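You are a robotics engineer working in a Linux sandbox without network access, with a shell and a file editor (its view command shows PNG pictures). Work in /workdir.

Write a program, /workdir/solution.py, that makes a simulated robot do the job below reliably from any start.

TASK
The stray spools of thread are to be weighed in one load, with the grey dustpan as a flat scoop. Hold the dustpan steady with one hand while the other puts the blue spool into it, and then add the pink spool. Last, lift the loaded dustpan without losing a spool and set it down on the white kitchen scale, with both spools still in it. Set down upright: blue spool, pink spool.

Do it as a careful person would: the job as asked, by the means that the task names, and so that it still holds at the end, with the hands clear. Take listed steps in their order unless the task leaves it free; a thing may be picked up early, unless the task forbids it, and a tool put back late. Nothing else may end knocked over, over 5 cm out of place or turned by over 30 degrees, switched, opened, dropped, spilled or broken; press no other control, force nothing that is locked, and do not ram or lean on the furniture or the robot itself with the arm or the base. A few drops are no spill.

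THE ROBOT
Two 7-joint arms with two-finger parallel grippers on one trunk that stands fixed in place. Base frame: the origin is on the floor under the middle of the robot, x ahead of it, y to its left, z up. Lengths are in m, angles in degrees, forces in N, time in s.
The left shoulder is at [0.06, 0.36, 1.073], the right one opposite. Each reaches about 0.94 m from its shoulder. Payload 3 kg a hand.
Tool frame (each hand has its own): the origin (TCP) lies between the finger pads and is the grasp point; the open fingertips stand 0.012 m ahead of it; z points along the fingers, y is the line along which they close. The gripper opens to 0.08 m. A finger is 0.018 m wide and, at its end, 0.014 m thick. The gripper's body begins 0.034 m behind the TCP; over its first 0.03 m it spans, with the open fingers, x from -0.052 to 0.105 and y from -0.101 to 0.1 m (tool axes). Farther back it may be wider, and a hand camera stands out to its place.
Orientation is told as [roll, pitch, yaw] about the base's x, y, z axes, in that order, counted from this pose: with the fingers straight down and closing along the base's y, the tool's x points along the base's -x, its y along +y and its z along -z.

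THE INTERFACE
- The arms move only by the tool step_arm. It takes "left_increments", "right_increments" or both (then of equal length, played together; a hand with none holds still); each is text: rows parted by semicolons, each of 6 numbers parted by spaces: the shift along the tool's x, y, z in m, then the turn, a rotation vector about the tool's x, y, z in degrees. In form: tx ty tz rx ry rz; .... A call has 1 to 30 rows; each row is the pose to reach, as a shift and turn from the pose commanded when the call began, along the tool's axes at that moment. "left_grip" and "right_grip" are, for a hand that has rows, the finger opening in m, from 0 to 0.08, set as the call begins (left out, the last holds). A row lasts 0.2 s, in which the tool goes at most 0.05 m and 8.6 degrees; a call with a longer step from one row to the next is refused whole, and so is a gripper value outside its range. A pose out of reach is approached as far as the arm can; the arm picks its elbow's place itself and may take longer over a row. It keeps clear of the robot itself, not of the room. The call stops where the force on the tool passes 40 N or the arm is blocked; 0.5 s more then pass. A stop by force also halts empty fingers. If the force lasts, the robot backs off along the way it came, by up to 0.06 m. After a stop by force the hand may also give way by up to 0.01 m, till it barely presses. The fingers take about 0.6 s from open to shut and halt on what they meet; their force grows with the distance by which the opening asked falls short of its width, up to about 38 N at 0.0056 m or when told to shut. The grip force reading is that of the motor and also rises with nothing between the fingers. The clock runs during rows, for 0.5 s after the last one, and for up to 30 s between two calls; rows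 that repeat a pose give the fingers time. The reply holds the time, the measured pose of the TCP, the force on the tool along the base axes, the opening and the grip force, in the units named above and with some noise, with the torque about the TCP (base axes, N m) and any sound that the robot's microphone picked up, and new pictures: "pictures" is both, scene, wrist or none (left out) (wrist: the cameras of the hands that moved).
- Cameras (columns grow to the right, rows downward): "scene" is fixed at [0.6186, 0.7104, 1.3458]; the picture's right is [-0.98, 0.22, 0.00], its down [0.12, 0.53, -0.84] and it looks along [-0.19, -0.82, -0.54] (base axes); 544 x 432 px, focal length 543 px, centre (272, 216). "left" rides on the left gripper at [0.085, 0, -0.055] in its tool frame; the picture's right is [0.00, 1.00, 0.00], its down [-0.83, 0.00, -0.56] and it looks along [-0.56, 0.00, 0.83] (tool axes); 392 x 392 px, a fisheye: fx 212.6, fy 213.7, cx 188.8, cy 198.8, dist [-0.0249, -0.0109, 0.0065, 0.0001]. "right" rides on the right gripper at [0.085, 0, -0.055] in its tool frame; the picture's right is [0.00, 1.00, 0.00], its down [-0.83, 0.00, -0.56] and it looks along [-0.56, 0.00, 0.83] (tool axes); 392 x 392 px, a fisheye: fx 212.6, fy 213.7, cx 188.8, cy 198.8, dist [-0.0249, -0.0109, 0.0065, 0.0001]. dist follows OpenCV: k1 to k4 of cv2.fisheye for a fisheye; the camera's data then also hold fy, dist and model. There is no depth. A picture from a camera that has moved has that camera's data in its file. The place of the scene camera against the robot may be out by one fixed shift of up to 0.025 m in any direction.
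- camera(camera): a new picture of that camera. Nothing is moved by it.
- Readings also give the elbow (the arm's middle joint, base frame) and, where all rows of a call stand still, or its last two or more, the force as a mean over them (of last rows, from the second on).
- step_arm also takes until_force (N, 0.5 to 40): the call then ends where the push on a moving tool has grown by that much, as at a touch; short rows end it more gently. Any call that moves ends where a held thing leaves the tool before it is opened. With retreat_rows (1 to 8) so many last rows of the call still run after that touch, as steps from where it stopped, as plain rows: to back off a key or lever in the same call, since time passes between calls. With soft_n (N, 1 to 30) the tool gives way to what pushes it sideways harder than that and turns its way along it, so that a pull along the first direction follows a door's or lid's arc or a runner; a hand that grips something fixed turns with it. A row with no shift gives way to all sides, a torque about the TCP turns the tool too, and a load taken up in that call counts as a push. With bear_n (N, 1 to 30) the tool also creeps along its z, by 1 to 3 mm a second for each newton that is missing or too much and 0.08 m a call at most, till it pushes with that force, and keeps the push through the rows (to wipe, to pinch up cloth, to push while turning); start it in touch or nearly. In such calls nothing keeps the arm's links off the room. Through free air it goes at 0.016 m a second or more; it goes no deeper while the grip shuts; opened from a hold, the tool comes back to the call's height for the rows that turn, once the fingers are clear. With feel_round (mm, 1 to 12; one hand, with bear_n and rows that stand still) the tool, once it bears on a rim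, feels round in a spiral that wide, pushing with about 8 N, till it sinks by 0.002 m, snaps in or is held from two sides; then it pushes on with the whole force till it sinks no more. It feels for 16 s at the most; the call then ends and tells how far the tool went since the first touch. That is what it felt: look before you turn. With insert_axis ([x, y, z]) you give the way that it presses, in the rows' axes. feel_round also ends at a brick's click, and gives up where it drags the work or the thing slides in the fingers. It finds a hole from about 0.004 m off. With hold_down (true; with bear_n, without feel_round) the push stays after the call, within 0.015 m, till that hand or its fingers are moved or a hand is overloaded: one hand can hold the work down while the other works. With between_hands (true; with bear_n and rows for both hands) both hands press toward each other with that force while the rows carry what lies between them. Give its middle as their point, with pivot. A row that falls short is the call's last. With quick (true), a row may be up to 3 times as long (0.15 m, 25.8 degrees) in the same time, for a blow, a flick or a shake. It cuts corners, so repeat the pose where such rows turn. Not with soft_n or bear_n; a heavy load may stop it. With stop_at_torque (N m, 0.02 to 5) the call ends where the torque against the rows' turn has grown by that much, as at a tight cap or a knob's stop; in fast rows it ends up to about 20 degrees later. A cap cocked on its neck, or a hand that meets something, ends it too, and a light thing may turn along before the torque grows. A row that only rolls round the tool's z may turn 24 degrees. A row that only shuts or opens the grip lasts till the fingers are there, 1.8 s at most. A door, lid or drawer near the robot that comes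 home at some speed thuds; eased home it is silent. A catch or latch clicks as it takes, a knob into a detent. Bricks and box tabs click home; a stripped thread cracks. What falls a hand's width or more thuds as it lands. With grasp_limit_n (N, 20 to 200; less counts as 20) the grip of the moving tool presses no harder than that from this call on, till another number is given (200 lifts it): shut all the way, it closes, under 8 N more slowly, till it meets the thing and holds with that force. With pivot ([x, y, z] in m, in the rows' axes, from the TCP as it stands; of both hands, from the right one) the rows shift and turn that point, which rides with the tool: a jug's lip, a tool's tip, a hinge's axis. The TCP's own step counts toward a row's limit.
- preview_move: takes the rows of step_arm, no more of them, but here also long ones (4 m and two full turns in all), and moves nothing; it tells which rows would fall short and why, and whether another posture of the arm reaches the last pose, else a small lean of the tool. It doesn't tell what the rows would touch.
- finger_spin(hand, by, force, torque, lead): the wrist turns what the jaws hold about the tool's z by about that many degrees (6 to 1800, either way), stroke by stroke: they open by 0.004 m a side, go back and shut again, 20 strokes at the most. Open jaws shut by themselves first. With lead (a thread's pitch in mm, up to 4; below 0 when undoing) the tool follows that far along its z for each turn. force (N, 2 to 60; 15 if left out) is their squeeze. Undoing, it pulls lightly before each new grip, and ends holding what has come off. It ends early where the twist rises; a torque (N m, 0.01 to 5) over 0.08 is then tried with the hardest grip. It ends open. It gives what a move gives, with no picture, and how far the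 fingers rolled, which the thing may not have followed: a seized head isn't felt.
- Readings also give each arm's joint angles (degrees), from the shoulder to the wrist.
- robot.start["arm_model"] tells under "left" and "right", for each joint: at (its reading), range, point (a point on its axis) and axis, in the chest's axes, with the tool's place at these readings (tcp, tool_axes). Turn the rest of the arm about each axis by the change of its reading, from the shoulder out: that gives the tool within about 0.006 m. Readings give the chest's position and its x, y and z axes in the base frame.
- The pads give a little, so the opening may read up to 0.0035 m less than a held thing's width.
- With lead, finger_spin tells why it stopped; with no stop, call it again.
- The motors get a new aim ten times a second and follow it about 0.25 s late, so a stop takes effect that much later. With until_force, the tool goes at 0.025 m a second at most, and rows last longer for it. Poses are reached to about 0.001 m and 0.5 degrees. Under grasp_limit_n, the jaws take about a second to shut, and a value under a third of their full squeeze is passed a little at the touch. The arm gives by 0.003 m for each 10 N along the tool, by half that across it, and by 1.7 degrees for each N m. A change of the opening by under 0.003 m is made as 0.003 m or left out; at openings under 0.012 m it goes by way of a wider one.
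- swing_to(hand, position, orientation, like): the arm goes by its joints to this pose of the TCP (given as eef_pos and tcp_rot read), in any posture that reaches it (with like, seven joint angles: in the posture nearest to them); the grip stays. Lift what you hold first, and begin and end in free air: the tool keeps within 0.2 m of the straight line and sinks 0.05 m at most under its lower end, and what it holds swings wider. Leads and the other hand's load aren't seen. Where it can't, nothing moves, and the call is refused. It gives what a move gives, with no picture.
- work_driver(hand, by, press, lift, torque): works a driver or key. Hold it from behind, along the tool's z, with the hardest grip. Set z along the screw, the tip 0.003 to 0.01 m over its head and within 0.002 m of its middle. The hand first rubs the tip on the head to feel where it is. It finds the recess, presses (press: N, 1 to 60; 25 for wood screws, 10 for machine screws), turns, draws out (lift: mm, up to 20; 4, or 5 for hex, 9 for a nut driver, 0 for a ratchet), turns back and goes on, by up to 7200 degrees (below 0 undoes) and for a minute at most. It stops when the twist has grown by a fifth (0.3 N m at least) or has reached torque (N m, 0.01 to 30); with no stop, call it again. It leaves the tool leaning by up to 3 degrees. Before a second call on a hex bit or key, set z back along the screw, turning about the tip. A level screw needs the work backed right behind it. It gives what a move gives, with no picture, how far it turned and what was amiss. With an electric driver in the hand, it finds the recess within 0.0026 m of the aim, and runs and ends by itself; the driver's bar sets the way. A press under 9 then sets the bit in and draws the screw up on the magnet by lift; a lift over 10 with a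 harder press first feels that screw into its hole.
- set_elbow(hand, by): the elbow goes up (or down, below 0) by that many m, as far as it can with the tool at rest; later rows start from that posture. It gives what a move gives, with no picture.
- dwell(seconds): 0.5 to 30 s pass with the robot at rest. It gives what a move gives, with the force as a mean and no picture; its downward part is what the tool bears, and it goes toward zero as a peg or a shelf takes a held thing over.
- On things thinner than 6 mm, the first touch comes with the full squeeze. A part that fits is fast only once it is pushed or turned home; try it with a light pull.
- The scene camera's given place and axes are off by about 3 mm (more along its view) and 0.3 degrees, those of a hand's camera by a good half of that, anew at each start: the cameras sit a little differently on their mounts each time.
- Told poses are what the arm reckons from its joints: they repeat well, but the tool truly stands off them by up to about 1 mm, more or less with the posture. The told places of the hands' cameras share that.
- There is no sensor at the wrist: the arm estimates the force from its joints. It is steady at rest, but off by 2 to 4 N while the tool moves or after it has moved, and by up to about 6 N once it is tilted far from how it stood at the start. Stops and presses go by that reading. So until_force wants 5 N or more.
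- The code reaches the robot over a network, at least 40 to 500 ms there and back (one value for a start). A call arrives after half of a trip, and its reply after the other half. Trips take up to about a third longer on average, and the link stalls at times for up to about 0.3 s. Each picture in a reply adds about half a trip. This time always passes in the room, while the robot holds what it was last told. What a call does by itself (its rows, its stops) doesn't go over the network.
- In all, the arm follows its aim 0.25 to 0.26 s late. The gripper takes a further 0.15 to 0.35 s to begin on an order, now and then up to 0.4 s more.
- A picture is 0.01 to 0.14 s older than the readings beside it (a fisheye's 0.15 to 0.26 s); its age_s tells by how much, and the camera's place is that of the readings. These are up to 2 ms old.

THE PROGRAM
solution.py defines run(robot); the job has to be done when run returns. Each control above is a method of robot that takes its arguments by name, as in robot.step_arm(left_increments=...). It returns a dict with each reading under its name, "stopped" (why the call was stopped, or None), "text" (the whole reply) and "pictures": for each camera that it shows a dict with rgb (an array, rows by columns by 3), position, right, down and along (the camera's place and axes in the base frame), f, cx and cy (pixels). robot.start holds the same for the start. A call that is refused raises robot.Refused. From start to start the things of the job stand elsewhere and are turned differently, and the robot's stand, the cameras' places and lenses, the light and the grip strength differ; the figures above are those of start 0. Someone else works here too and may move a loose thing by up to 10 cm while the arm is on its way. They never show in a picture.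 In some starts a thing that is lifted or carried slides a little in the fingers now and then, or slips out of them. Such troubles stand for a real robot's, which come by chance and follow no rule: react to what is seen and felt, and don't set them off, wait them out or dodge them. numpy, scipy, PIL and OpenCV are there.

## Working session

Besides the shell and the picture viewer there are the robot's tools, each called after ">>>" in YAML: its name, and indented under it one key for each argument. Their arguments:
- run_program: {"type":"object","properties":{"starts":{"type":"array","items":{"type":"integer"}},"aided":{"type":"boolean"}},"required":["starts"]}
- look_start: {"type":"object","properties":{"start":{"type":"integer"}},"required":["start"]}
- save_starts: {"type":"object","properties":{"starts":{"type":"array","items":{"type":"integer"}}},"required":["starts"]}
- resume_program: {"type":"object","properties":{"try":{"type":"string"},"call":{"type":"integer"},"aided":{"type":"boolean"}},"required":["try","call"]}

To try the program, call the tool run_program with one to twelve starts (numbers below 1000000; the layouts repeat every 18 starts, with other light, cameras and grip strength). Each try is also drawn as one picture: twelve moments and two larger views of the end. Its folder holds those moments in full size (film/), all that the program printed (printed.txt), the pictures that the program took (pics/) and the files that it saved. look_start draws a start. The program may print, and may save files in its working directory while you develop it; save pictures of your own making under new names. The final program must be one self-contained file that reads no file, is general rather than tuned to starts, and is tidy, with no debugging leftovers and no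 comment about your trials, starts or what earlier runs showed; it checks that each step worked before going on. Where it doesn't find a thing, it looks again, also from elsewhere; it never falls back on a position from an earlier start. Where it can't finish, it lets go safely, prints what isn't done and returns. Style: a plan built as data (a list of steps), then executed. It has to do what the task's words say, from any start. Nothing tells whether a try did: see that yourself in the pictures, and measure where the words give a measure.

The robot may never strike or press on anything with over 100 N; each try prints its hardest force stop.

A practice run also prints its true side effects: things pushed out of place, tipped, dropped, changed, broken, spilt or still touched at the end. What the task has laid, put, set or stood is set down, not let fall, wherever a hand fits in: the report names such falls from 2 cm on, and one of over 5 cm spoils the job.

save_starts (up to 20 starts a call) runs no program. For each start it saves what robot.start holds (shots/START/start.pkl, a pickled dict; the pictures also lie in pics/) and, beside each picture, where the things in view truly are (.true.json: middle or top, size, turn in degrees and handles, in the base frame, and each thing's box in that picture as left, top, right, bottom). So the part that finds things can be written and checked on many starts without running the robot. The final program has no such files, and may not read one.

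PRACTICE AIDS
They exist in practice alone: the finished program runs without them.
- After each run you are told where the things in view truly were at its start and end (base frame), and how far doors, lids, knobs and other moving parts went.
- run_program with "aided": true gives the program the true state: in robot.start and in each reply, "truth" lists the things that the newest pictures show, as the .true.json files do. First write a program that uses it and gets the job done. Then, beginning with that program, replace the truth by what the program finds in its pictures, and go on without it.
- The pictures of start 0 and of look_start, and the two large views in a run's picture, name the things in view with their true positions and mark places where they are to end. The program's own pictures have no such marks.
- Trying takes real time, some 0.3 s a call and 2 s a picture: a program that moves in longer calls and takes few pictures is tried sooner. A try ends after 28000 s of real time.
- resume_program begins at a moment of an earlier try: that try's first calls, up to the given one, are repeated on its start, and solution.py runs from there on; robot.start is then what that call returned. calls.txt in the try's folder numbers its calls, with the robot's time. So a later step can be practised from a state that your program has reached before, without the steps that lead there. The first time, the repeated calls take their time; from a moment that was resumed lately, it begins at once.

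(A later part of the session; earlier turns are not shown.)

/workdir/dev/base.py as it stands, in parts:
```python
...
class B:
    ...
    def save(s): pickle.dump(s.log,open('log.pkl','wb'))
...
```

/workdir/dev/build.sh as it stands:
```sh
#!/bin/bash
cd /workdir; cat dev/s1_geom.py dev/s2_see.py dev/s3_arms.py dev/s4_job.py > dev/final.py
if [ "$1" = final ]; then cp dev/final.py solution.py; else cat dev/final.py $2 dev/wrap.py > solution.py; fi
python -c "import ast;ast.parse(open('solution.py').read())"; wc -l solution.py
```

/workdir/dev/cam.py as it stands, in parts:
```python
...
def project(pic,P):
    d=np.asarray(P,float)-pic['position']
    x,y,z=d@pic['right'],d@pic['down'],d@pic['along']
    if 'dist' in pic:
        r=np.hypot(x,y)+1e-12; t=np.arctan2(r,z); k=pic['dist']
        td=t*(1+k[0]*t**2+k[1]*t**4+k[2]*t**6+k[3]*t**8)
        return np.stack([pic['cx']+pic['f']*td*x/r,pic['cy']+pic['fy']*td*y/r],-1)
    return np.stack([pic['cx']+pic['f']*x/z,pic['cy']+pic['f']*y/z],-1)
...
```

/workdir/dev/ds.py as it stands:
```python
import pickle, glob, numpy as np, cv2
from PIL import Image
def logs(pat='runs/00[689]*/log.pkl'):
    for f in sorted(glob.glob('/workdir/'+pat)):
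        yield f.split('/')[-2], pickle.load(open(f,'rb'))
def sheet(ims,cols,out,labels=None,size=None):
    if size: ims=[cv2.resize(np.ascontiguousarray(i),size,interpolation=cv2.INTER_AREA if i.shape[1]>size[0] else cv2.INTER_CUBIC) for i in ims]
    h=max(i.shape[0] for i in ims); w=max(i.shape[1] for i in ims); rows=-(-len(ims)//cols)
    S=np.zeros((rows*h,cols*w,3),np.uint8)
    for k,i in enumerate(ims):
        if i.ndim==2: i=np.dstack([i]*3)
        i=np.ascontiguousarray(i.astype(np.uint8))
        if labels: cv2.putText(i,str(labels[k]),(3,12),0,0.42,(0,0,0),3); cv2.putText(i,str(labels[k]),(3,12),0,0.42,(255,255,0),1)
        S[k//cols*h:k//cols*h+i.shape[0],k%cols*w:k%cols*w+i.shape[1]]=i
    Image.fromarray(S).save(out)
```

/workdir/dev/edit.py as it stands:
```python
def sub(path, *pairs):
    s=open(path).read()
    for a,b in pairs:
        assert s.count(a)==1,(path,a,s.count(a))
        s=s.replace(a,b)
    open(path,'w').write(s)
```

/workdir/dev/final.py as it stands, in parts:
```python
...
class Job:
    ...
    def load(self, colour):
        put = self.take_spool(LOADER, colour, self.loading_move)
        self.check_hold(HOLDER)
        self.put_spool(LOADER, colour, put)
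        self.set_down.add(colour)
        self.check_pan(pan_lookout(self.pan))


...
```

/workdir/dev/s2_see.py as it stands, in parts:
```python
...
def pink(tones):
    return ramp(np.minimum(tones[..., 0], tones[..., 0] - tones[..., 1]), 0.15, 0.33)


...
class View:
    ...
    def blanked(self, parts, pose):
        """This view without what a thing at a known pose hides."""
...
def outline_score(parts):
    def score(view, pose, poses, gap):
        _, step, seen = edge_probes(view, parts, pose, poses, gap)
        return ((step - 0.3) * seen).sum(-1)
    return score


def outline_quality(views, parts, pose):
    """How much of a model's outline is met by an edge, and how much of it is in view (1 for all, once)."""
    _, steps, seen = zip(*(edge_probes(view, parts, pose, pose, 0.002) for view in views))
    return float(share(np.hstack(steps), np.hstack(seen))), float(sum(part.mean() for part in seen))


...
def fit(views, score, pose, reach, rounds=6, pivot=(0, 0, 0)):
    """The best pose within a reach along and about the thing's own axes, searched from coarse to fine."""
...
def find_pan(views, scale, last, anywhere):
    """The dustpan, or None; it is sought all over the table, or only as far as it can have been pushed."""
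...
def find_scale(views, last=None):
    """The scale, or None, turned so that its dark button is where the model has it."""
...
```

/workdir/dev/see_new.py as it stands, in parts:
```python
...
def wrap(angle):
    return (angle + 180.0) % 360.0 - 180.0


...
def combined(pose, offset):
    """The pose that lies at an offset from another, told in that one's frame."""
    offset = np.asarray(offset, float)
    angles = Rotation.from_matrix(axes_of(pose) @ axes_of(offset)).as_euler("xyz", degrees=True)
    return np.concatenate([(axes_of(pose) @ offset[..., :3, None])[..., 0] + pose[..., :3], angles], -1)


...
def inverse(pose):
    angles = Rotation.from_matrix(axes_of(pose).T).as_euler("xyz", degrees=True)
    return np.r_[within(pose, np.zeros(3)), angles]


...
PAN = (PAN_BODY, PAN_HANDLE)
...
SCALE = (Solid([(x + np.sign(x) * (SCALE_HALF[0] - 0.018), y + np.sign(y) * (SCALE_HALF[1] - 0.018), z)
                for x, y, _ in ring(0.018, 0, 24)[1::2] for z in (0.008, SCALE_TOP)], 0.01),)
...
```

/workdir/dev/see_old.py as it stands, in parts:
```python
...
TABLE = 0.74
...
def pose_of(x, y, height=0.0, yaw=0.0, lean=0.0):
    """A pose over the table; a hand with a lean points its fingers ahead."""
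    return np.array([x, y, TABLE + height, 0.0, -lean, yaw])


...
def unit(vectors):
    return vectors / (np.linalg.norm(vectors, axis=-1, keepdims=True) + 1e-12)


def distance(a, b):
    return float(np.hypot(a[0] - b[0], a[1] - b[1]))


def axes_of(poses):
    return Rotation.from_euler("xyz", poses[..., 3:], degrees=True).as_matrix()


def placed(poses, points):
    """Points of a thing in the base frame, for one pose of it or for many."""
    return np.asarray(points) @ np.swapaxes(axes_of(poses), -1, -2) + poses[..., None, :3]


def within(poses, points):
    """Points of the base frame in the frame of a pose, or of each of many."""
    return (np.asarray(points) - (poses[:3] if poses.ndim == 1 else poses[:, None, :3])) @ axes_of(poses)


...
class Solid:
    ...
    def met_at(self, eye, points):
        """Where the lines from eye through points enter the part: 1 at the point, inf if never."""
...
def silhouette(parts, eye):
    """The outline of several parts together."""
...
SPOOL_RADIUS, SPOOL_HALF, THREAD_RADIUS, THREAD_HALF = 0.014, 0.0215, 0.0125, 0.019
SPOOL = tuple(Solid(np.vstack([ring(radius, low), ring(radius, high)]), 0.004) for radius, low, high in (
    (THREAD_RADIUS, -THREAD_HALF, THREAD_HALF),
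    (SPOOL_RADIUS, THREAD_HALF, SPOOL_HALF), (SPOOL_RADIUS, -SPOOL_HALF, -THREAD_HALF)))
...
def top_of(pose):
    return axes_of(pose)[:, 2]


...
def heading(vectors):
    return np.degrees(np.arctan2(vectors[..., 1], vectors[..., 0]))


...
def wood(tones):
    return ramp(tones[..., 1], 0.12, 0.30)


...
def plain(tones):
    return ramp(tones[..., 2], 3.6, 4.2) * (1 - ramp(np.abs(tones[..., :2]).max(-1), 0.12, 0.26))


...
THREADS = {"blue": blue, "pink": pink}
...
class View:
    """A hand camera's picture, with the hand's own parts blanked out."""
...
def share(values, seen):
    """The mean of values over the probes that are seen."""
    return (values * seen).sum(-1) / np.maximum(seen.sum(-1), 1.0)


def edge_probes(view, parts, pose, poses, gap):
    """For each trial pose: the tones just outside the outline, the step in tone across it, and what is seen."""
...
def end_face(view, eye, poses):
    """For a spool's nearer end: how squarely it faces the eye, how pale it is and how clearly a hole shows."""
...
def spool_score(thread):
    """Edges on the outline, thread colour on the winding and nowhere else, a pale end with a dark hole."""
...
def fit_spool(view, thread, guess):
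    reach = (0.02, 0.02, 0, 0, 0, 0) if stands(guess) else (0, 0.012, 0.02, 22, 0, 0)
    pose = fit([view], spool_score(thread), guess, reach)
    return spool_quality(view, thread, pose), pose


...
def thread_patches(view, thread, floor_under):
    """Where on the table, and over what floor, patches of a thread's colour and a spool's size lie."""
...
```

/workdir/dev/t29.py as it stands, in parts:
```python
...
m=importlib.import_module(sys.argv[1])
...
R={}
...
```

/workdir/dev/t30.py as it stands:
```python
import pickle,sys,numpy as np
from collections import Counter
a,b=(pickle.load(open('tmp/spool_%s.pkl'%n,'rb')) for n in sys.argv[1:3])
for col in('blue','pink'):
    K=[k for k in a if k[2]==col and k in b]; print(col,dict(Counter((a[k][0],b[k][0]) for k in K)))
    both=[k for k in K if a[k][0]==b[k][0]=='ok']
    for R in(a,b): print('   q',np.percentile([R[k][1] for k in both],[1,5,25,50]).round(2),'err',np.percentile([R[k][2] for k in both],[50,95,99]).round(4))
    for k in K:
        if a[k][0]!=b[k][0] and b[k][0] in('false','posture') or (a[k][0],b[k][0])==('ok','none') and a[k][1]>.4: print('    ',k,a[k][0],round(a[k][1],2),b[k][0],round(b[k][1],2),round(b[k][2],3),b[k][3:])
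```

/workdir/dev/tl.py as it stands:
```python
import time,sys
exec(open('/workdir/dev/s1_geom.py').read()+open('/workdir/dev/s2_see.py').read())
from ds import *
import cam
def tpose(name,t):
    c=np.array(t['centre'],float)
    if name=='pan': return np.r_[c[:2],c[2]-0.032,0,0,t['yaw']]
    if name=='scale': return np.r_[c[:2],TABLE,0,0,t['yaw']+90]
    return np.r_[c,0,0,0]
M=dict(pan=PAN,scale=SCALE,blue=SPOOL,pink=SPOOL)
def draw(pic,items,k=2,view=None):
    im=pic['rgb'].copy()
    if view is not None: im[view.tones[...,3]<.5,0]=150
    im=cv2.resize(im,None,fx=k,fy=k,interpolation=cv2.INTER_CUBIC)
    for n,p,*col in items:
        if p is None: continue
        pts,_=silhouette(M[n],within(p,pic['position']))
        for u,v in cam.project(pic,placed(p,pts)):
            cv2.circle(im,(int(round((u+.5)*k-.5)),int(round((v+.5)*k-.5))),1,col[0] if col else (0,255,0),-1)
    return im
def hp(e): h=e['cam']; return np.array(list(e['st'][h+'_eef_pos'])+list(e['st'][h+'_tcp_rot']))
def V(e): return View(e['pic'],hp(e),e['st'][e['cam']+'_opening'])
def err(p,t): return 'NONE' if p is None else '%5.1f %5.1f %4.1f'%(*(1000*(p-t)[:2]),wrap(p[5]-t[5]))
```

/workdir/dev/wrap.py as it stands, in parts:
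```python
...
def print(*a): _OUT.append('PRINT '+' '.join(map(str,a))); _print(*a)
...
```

```bash
cd /workdir; cut -c1-220 /tmp/bash_jobs.1000/a6f6330081de/stdout | head -50; cat /tmp/bash_jobs.1000/a6f6330081de/stderr | tail -5
```

```text
2612
real	7m44.981s
2612
real	6m45.392s
blue {('ok', 'ok'): 797, ('none', 'none'): 461, ('none', 'ok'): 46, ('posture', 'posture'): 2}
   q [0.35 0.39 0.48 0.53] err [0.0022 0.0079 0.0105]
   q [0.39 0.43 0.52 0.58] err [0.0024 0.0071 0.0099]
pink {('ok', 'ok'): 802, ('none', 'none'): 482, ('ok', 'none'): 15, ('none', 'ok'): 7}
   q [0.36 0.41 0.51 0.59] err [0.0024 0.0069 0.0103]
   q [0.37 0.4  0.51 0.61] err [0.0023 0.007  0.0124]
     ('017_start42', 2, 'pink') ok 0.41 none 0 0 ('survey/look', 0)
     ('017_start46', 91, 'pink') ok 0.4 none 0 0 ('hold_pan/look_into_pan/look', 93)
     ('023_start6', 1, 'pink') ok 0.42 none 0 0 ('survey/look_from/look', 0)
     ('024_start12', 10, 'pink') ok 0.44 none 0 0 ('load/check_pan/look_from/look', 0)
     ('024_start3', 39, 'pink') ok 0.57 none 0 0 ('stand_up/take_spool/approach/look', 88)
```

```bash
cd /workdir; cat > dev/t31.py <<'E'
import sys; sys.path.insert(0,'dev')
from tl import *
from PIL import Image
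import see_old,see_new
a,b=(pickle.load(open('tmp/spool_%s.pkl'%n,'rb')) for n in('see_old','see_new'))
ims=[]
for k in [k for k in a if a[k][0]=='ok' and b[k][0]=='none' and a[k][1]>.38][:7]:
    e=pickle.load(open('runs/%s/log.pkl'%k[0],'rb'))[k[1]]; t=e['known'][k[2]]['centre']; fl=t[2]-TABLE-(.0215 if a[k][4]<30 else .014)
    print(k,round(a[k][1],2),a[k][3:],t)
    for m in(see_old,see_new):
        v=m.View(e['pic'],hp(e),e['st'][e['cam']+'_opening']); th=m.THREADS[k[2]]
        for x,y,f in m.thread_patches(v,th,lambda p:fl):
            if distance((x,y),t)<.04: print('   ',m.__name__,[round(float(m.fit_spool(v,th,p)[0]),2) for p in [pose_of(x,y,f+SPOOL_HALF)]+[pose_of(x,y,f+SPOOL_RADIUS,yaw,89.9) for yaw in range(0,180,30)]])
    c=cam.project(e['pic'],np.array([t]))[0].astype(int); r=int(9/np.linalg.norm(t-v.eye))
    ims.append(cv2.resize(np.pad(e['pic']['rgb'],((99,99),(99,99),(0,0)))[c[1]-r+99:c[1]+r+99,c[0]-r+99:c[0]+r+99],(200,200),interpolation=cv2.INTER_CUBIC))
Image.fromarray(np.hstack(ims)).save('tmp/a.png')
E
python dev/t31.py
```

```text
('017_start42', 2, 'pink') 0.41 ('survey/look', 0) [0.273, -0.053, 0.761]
    see_old [0.37, 0.16, 0.15, 0.06, 0.19, 0.18, 0.15]
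    see_new [0.33, 0.16, 0.13, 0.05, 0.17, 0.18, 0.15]
('017_start46', 91, 'pink') 0.4 ('hold_pan/look_into_pan/look', 93) [0.511, 0.015, 0.758]
    see_old [0.03, 0.4, 0.29, 0.22, 0.29, 0.28, 0.28]
    see_new [0.03, 0.4, 0.29, 0.22, 0.3, 0.29, 0.29]
('021_start15', 39, 'pink') 0.38 ('stand_up/take_spool/approach/look_from/look', 98) [0.477, 0.243, 0.757]
    see_old [0.07, 0.2, 0.19, 0.21, 0.39, 0.21, 0.24]
    see_new [0.06, 0.2, 0.19, 0.3, 0.31, 0.17, 0.21]
('021_start15', 54, 'pink') 0.39 ('stand_up/take_spool/approach/look_from/look', 98) [0.477, 0.243, 0.757]
    see_old [0.07, 0.22, 0.2, 0.22, 0.39, 0.21, 0.22]
    see_new [0.06, 0.19, 0.2, 0.3, 0.3, 0.17, 0.2]
('023_start6', 1, 'pink') 0.42 ('survey/look_from/look', 0) [0.273, -0.053, 0.761]
    see_old [0.42, 0.02, 0.01, 0.05, 0.04, 0.05, 0.04]
    see_new [0.33, 0.02, 0.01, 0.03, 0.03, 0.03, 0.03]
('024_start12', 10, 'pink') 0.44 ('load/check_pan/look_from/look', 0) [0.381, 0.099, 0.761]
    see_old [0.42, 0.01, 0.01, 0.01, 0.01, 0.01, 0.01]
    see_new [0.33, 0.01, 0.01, 0.0, 0.01, 0.01, 0.01]
('024_start3', 39, 'pink') 0.57 ('stand_up/take_spool/approach/look', 88) [0.38, 0.181, 0.759]
    see_old [0.07, 0.32, 0.17, 0.5, 0.44, 0.47, 0.38]
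    see_new [0.07, 0.34, 0.18, 0.28, 0.28, 0.28, 0.32]
```

View /workdir/tmp/a.png

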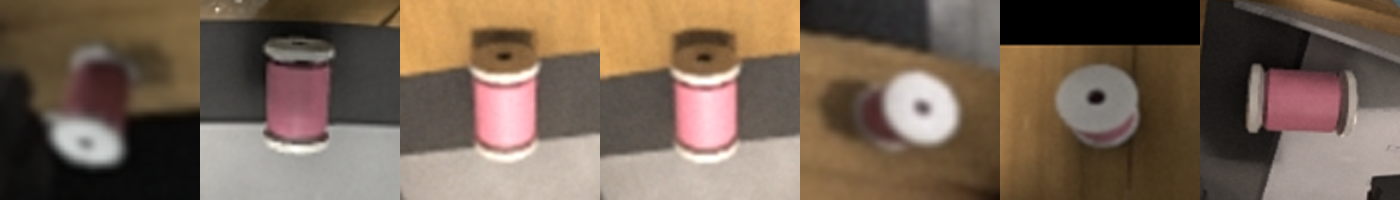

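```bash
cd /workdir; cat > dev/t32.py <<'E'
import sys; sys.path.insert(0,'dev')
from tl import *
from PIL import Image
import see_old,see_new
ims=[]
for r,i in(('024_start3',39),('021_start15',39)):
  e=pickle.load(open('runs/%s/log.pkl'%r,'rb'))[i]; t=e['known']['pink']['centre']; pan=tpose('pan',e['known']['pan'])
  for m in(see_old,see_new):
    v=m.View(e['pic'],hp(e),e['st'][e['cam']+'_opening']); th=m.pink
    for x,y,f in m.thread_patches(v,th,lambda p:.0045):
        if distance((x,y),t)>.04: continue
        fits=[m.fit_spool(v,th,pose_of(x,y,f+SPOOL_RADIUS,yaw,89.9)) for yaw in range(0,180,30)]
        print(m.__name__,round(x,3),round(y,3),[(round(float(q),2),round(float(m.spool_score(th)(v,p,p,.002)),2),int(heading(top_of(p)))) for q,p in fits])
        q,p=max(fits,key=lambda a:a[0])
        c=cam.project(e['pic'],np.array([t]))[0].astype(int); R=int(8/np.linalg.norm(t-v.eye)); k=300/(2*R)
        rgb=e['pic']['rgb'].copy()
        im=cv2.resize(rgb[c[1]-R:c[1]+R,c[0]-R:c[0]+R],(300,300),interpolation=cv2.INTER_CUBIC)
        for u in cam.project(e['pic'],placed(p,silhouette(SPOOL,within(p,v.eye))[0])): cv2.circle(im,tuple(((u-c+R+.5)*k).astype(int)),1,(255,255,0),-1)
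        mk=np.dstack([th(v.tones),m.plain(v.tones),m.wood(v.tones)])[c[1]-R:c[1]+R,c[0]-R:c[0]+R]
        ims.append(np.vstack([im,cv2.resize((mk*255).astype(np.uint8),(300,300))]))
Image.fromarray(np.hstack(ims)).save('tmp/a.png')
E
python dev/t32.py
```

```text
see_old 0.376 0.18 [(0.28, 2.31, 170), (0.17, 2.44, -173), (0.34, 2.73, -91), (0.57, 2.93, -82), (0.56, 2.93, -83), (0.36, 2.28, -53)]
see_new 0.376 0.18 [(0.33, 2.27, 158), (0.17, 2.38, -174), (0.28, 2.87, -83), (0.27, 2.89, -81), (0.27, 2.89, -81), (0.32, 2.31, -61)]
see_old 0.476 0.242 [(0.2, 1.87, 173), (0.2, 1.85, 175), (0.22, 2.13, -117), (0.38, 2.94, -100), (0.21, 1.74, -37), (0.24, 1.82, -4)]
see_new 0.477 0.241 [(0.21, 1.67, 175), (0.19, 1.69, 173), (0.31, 2.72, -100), (0.31, 2.72, -100), (0.16, 1.63, -43), (0.21, 1.68, -5)]
```

View /workdir/tmp/a.png

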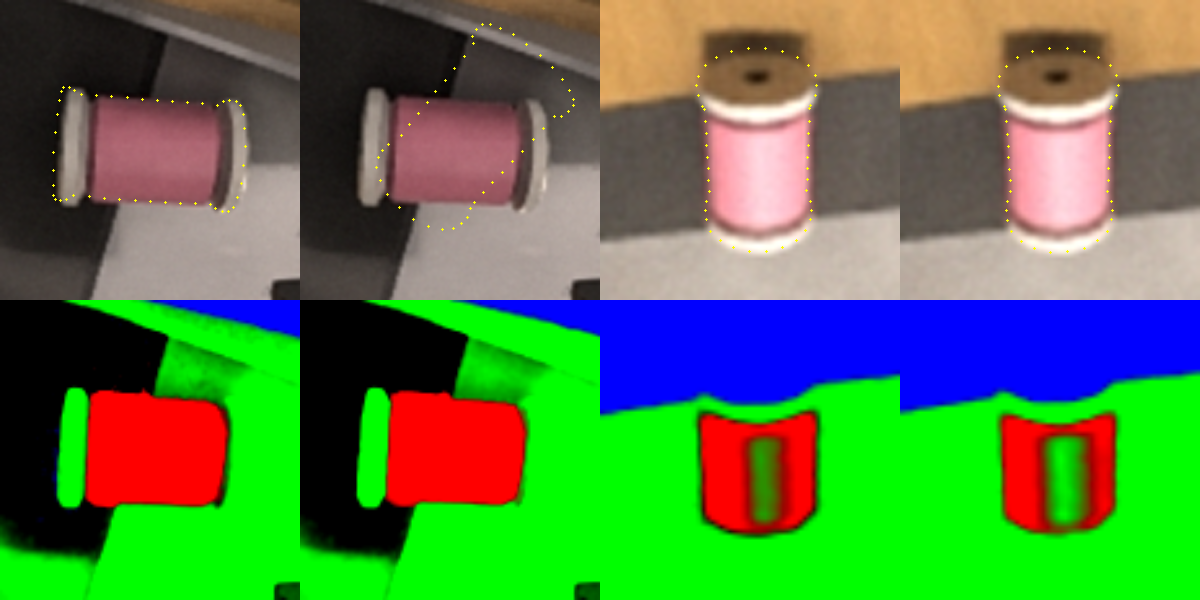

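```bash
cd /workdir; cat > dev/t33.py <<'E'
import sys; sys.path.insert(0,'dev')
from tl import *
import see_old,see_new
e=pickle.load(open('runs/024_start3/log.pkl','rb'))[39]
for m in(see_old,see_new):
    v=m.View(e['pic'],hp(e),e['st'][e['cam']+'_opening']); th=m.pink
    for yaw in(90,120):
        q,pose=m.fit_spool(v,th,pose_of(.376,.18,.0045+SPOOL_RADIUS,yaw,89.9))
        eye = within(pose, v.eye)
        near = v.rays @ unit(pose[:3] - v.eye) > np.cos(0.036 / np.linalg.norm(eye)); tones = v.tones[near]
        depths = np.array([part.met_at(eye, eye + v.rays[near] @ axes_of(pose)) for part in SPOOL])
        hit = np.isfinite(depths.min(0)); wound, seen = hit & (depths.argmin(0) == 0), tones[:, 3]
        _, step, es = m.edge_probes(v, SPOOL, pose, pose, 0.0025)
        print(round(q,2),pose.round(4),'overlap',share(th(tones)*wound,np.maximum(th(tones),wound)*seen).round(2),'fl',share(m.plain(tones),seen*(hit&~wound)).round(2),'edges',share(step,es).round(2),es.mean(),m.end_face(v,eye,pose))
E
python dev/t33.py
```

```text
0.56 [  0.3801   0.1792   0.7585   7.2995 -89.9     90.    ] overlap 0.78 fl 0.78 edges 0.92 1.0 (np.float64(0.0), np.float32(0.41505504), np.float32(0.0))
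0.56 [  0.3801   0.1791   0.7585 -22.8842 -89.9    120.    ] overlap 0.78 fl 0.77 edges 0.92 1.0 (np.float64(0.0), np.float32(0.4002483), np.float32(0.0))
0.26 [  0.3803   0.1771   0.7585   7.9579 -89.9     90.    ] overlap 0.77 fl 0.42 edges 0.81 1.0 (np.float64(0.0), np.float32(0.0), np.float32(0.0))
0.27 [  0.3802   0.1772   0.7585 -21.8361 -89.9    120.    ] overlap 0.77 fl 0.43 edges 0.81 1.0 (np.float64(0.0), np.float32(0.0), np.float32(0.0))
```

```bash
cd /workdir; python - <<'E'
import sys; sys.path.insert(0,'dev')
from edit import sub
sub('dev/s2_see.py',("tones[..., 0] - tones[..., 1]), 0.15, 0.33)","tones[..., 0] - tones[..., 1]), 0.09, 0.25)"))
E
cat dev/s1_geom.py dev/s2_see.py > dev/see_new.py
cat > dev/t34.py <<'E'
# pan and scale finding, old against new
import sys; sys.path.insert(0,'dev')
from tl import *
import see_old,see_new
from multiprocessing import Pool
def job(f):
    L=pickle.load(open(f,'rb')); K=L[1]['known']; out=[]
    if 'scale' not in K or 'pan' not in K: return None
    for m in(see_old,see_new):
        mv=lambda e:m.View(e['pic'],hp(e),e['st'][e['cam']+'_opening'])
        vs=[mv(e) for e in L[:2]]; p=m.find_pan(vs,None,None,True); s=m.find_scale([v.blanked(PAN,p) for v in vs])
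        r=[distance(p,K['pan']['centre']),m.outline_quality(vs,PAN,p)[0]]+([9,9,0] if s is None else [distance(s,K['scale']['centre']),abs(wrap(s[5]-K['scale']['yaw']-90)),m.outline_quality(vs,SCALE,s)[0]])
        qs=[]
        for e in [e for e in L if e['tag'].endswith('grip_to_lift/look')][:1]:
            v=mv(e); seen=m.fit([v],m.outline_score(PAN),combined(hp(e),inverse(np.array([-0.0545,0,0.033,0,-3,0]))),(0.006,0.006,0.005,3,3,3),8,(-0.052,0,0.045)); qs.append(m.outline_quality([v],PAN,seen)[0])
        for e in [e for e in L if 'check_pan' in e['tag']][-1:]:
            v=mv(e); t=tpose('pan',e['known']['pan']); p=m.find_pan([v],tpose('scale',e['known']['scale']),t,False); qs.append(0 if p is None else m.outline_quality([v],PAN,p)[0])
        out.append(r+(qs if len(qs)==2 else [1,1]))
    return out
fs=sorted(sum([glob.glob('runs/%s*/log.pkl'%r) for r in sys.argv[1:]],[]))
cv2.setNumThreads(1)
with Pool() as P: R=np.array([r for r in P.map(job,fs,1) if r])
np.set_printoptions(suppress=True,linewidth=150)
print(len(R),'pan err, q, scale err, yaw, q, grip q, end q')
for k in(0,1): print(np.percentile(R[:,k],[0,50,100],0).round(3))
E
(python dev/t29.py see_new 035 025 024 023 021 017; python dev/t30.py see_old see_new; python dev/t34.py 035 025 024 023 021) > tmp/cmp.txt 2>&1; cut -c1-200 tmp/cmp.txt
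```

```text
2612
blue {('ok', 'ok'): 797, ('none', 'none'): 461, ('none', 'ok'): 46, ('posture', 'posture'): 2}
   q [0.35 0.39 0.48 0.53] err [0.0022 0.0079 0.0105]
   q [0.39 0.43 0.52 0.58] err [0.0024 0.0071 0.0099]
pink {('ok', 'ok'): 814, ('none', 'none'): 465, ('none', 'ok'): 24, ('ok', 'none'): 3}
   q [0.35 0.4  0.5  0.58] err [0.0024 0.0069 0.0102]
   q [0.38 0.46 0.57 0.66] err [0.0025 0.0073 0.0097]
     ('024_start4', 21, 'pink') ok 0.46 none 0 0 ('stand_up/take_spool/approach/look', 90)
36 pan err, q, scale err, yaw, q, grip q, end q
[[0.    0.799 0.    0.012 0.89  0.831 0.636]
 [0.003 0.894 0.003 0.194 0.975 0.968 0.813]
 [0.005 0.933 0.006 0.729 0.987 1.    1.   ]]
[[0.001 0.835 0.    0.009 0.952 0.831 0.641]
 [0.003 0.896 0.003 0.165 0.976 0.973 0.804]
 [0.005 0.93  0.006 0.635 0.987 1.    1.   ]]
```

```bash
cd /workdir; sed -i "s/for r,i in(('024_start3',39),('021_start15',39)):/for r,i in(('024_start4',21),('024_start4',22)):/" dev/t32.py; python dev/t32.py; grep -A1 "LOOK#2[0-3] " runs/024_start4/trace.txt | cut -c1-140
```

```text
see_old 0.379 0.251 [(0.22, 2.47, -145), (0.46, 3.7, -118), (0.46, 3.69, -118), (0.46, 3.7, -118), (0.19, 2.31, -89), (0.16, 1.57, -60)]
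see_new 0.379 0.251 [(0.22, 2.54, -146), (0.22, 2.61, -136), (0.33, 3.74, -117), (0.34, 3.74, -116), (0.13, 2.05, -79), (0.17, 1.6, -59)]
see_old 0.354 -0.011 [(0.18, 1.68, -140), (0.2, 1.96, -125), (0.19, 1.96, -126), (0.19, 1.96, -126), (0.16, 1.51, -95), (0.03, 1.41, -33)]
see_new 0.354 -0.01 [(0.16, 1.65, -142), (0.21, 1.99, -125), (0.21, 1.99, -126), (0.21, 1.99, -126), (0.11, 1.4, -90), (0.03, 1.43, -34)]
72 LOOK#20 right stand_up/take_spool/approach/look
   SEE pink [0.376, 0.245, 0.759, 0.0, -89.9, 61.59] q 0.46 LYING err 2.0 -0.5 tilt 90
--
74 LOOK#21 right stand_up/take_spool/approach/look
   SEE pink [0.376, 0.246, 0.759, 0.0, -89.9, 61.609] q 0.46 LYING err 2.0 -0.4 tilt 90
--
84 LOOK#22 right stand_up/look_from/look
   SEE pink [0.363, -0.0, 0.762, 0.0, 0.0, 0.0] q 0.69  err 1.8 -0.2 tilt 0
--
88 LOOK#23 left hold_pan/straddle_handle/approach/look_from/look
   SEE pan [0.431, 0.312, 0.74, 0.0, 0.0, -90.11] q [0.81 0.97] err -0.5 3.9 yaw -0.1 tilt 0
```

View /workdir/tmp/a.png

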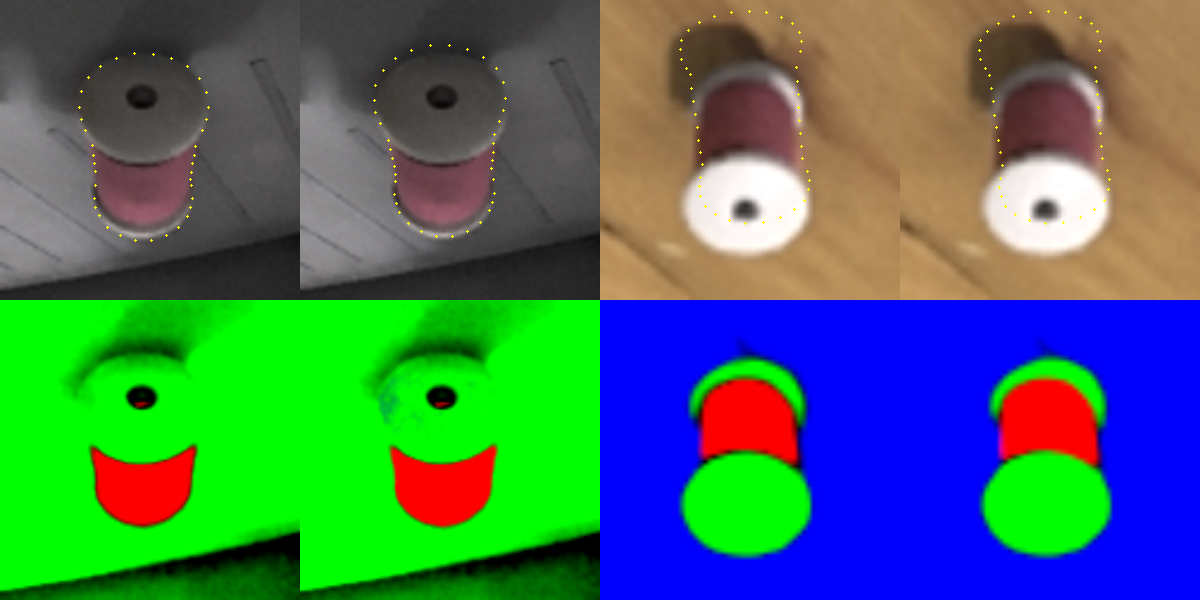

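```bash
cd /workdir; dev/build.sh final; cp solution.py dev/final_v5.py; awk 'length>120' solution.py | wc -l; diff dev/final_v4.py solution.py
```

```text
1239 solution.py
0
228c228
<     return ramp(-tones[..., 0] - tones[..., 1], 0.12, 0.32)
---
>     return ramp(-tones[..., 0] - tones[..., 1], 0.06, 0.22)
232c232
<     return ramp(np.minimum(tones[..., 0], tones[..., 0] - tones[..., 1]), 0.15, 0.33)
---
>     return ramp(np.minimum(tones[..., 0], tones[..., 0] - tones[..., 1]), 0.09, 0.25)
248a249
> WOOD_TONE = (0.23, 0.47)
253c254
<     """A hand camera's picture, with the hand's own parts blanked out."""
---
>     """A hand camera's picture, with its colour cast taken out by the table and the hand's own parts blanked out."""
267a269,271
>         table = self.tones[seen & (wood(self.tones) > 0.99), :2]
>         if len(table) > 2000:
>             self.tones[..., :2] -= np.clip(np.median(table, axis=0) - WOOD_TONE, -0.12, 0.12)
466c470
<     if stands(pose):
---
>     if stands(pose) and view.read(placed(pose, ring(0.0012, SPOOL_HALF, 4)))[:, 3].all():
470c474
<     return overlap * flanges * edges * (edge_seen.mean() > 0.8)
---
>     return overlap * flanges * edges * ramp(edge_seen.mean(), 0.5, 0.8)
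522a527,533
> def hangs_on_finger(view, colour, hand_pose, opening):
>     """Whether thread shows right against either pad, as it does where a spool is caught there by its flange."""
>     patch = lattice([0], opening / 2 - np.linspace(0.003, 0.01, 4), np.linspace(-0.018, -0.004, 5))
>     tones = view.read(placed(hand_pose, [patch, patch * [1, -1, 1]]))
>     return THREADS[colour](tones).mean(-1).max() > 0.7
> 
> 
1138a1150,1163
>     def lower_spool(self, hand, colour, put):
>         """Set the held spool down by feel and let go of it."""
>         landed = self.arms.feel(hand, raised(put, -0.001), above=0.008)
>         self.check_hold(hand)
>         if not landed:
>             self.blocked.append(put)
>             raise Trouble(f"the {colour} spool came down on something")
>         width = self.arms.opening(hand)
>         # A spool that has slid down has its flange on the pads, so they must go down before they go apart.
>         if self.upright(colour) and self.arms.pose(hand)[2] > put[2] + 0.002:
>             self.release(hand, width + 0.005)
>             self.arms.feel(hand, put)
>         self.release(hand, width + 0.025)
> 
1140c1165
<         """Carry the held spool as low as there is room, set it down by feel and let go of it."""
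---
>         """Carry the held spool as low as there is room, set it down and see that it has left the hand."""
1147,1154c1172,1180
<         landed = self.arms.feel(hand, raised(put, -0.001), above=0.008)
<         self.check_hold(hand)
<         if not landed:
<             self.blocked.append(put)
<             raise Trouble(f"the {colour} spool came down on something")
<         self.release(hand, self.arms.opening(hand) + 0.025)
<         self.spools[colour] = combined(self.arms.pose(hand), combined(inverse(take), self.spools[colour]))
<         self.arms.rise(hand)
---
>         for _ in range(3):
>             self.lower_spool(hand, colour, put)
>             left_at = combined(self.arms.pose(hand), combined(inverse(take), self.spools[colour]))
>             self.arms.move(hand, raised(put, 0.05), 0.1)
>             if not hangs_on_finger(self.arms.look(hand), colour, self.arms.pose(hand), self.arms.opening(hand)):
>                 self.spools[colour] = left_at
>                 return
>             self.close_on(hand, colour)
>         raise Trouble(f"the {colour} spool doesn't come off the fingers")
```

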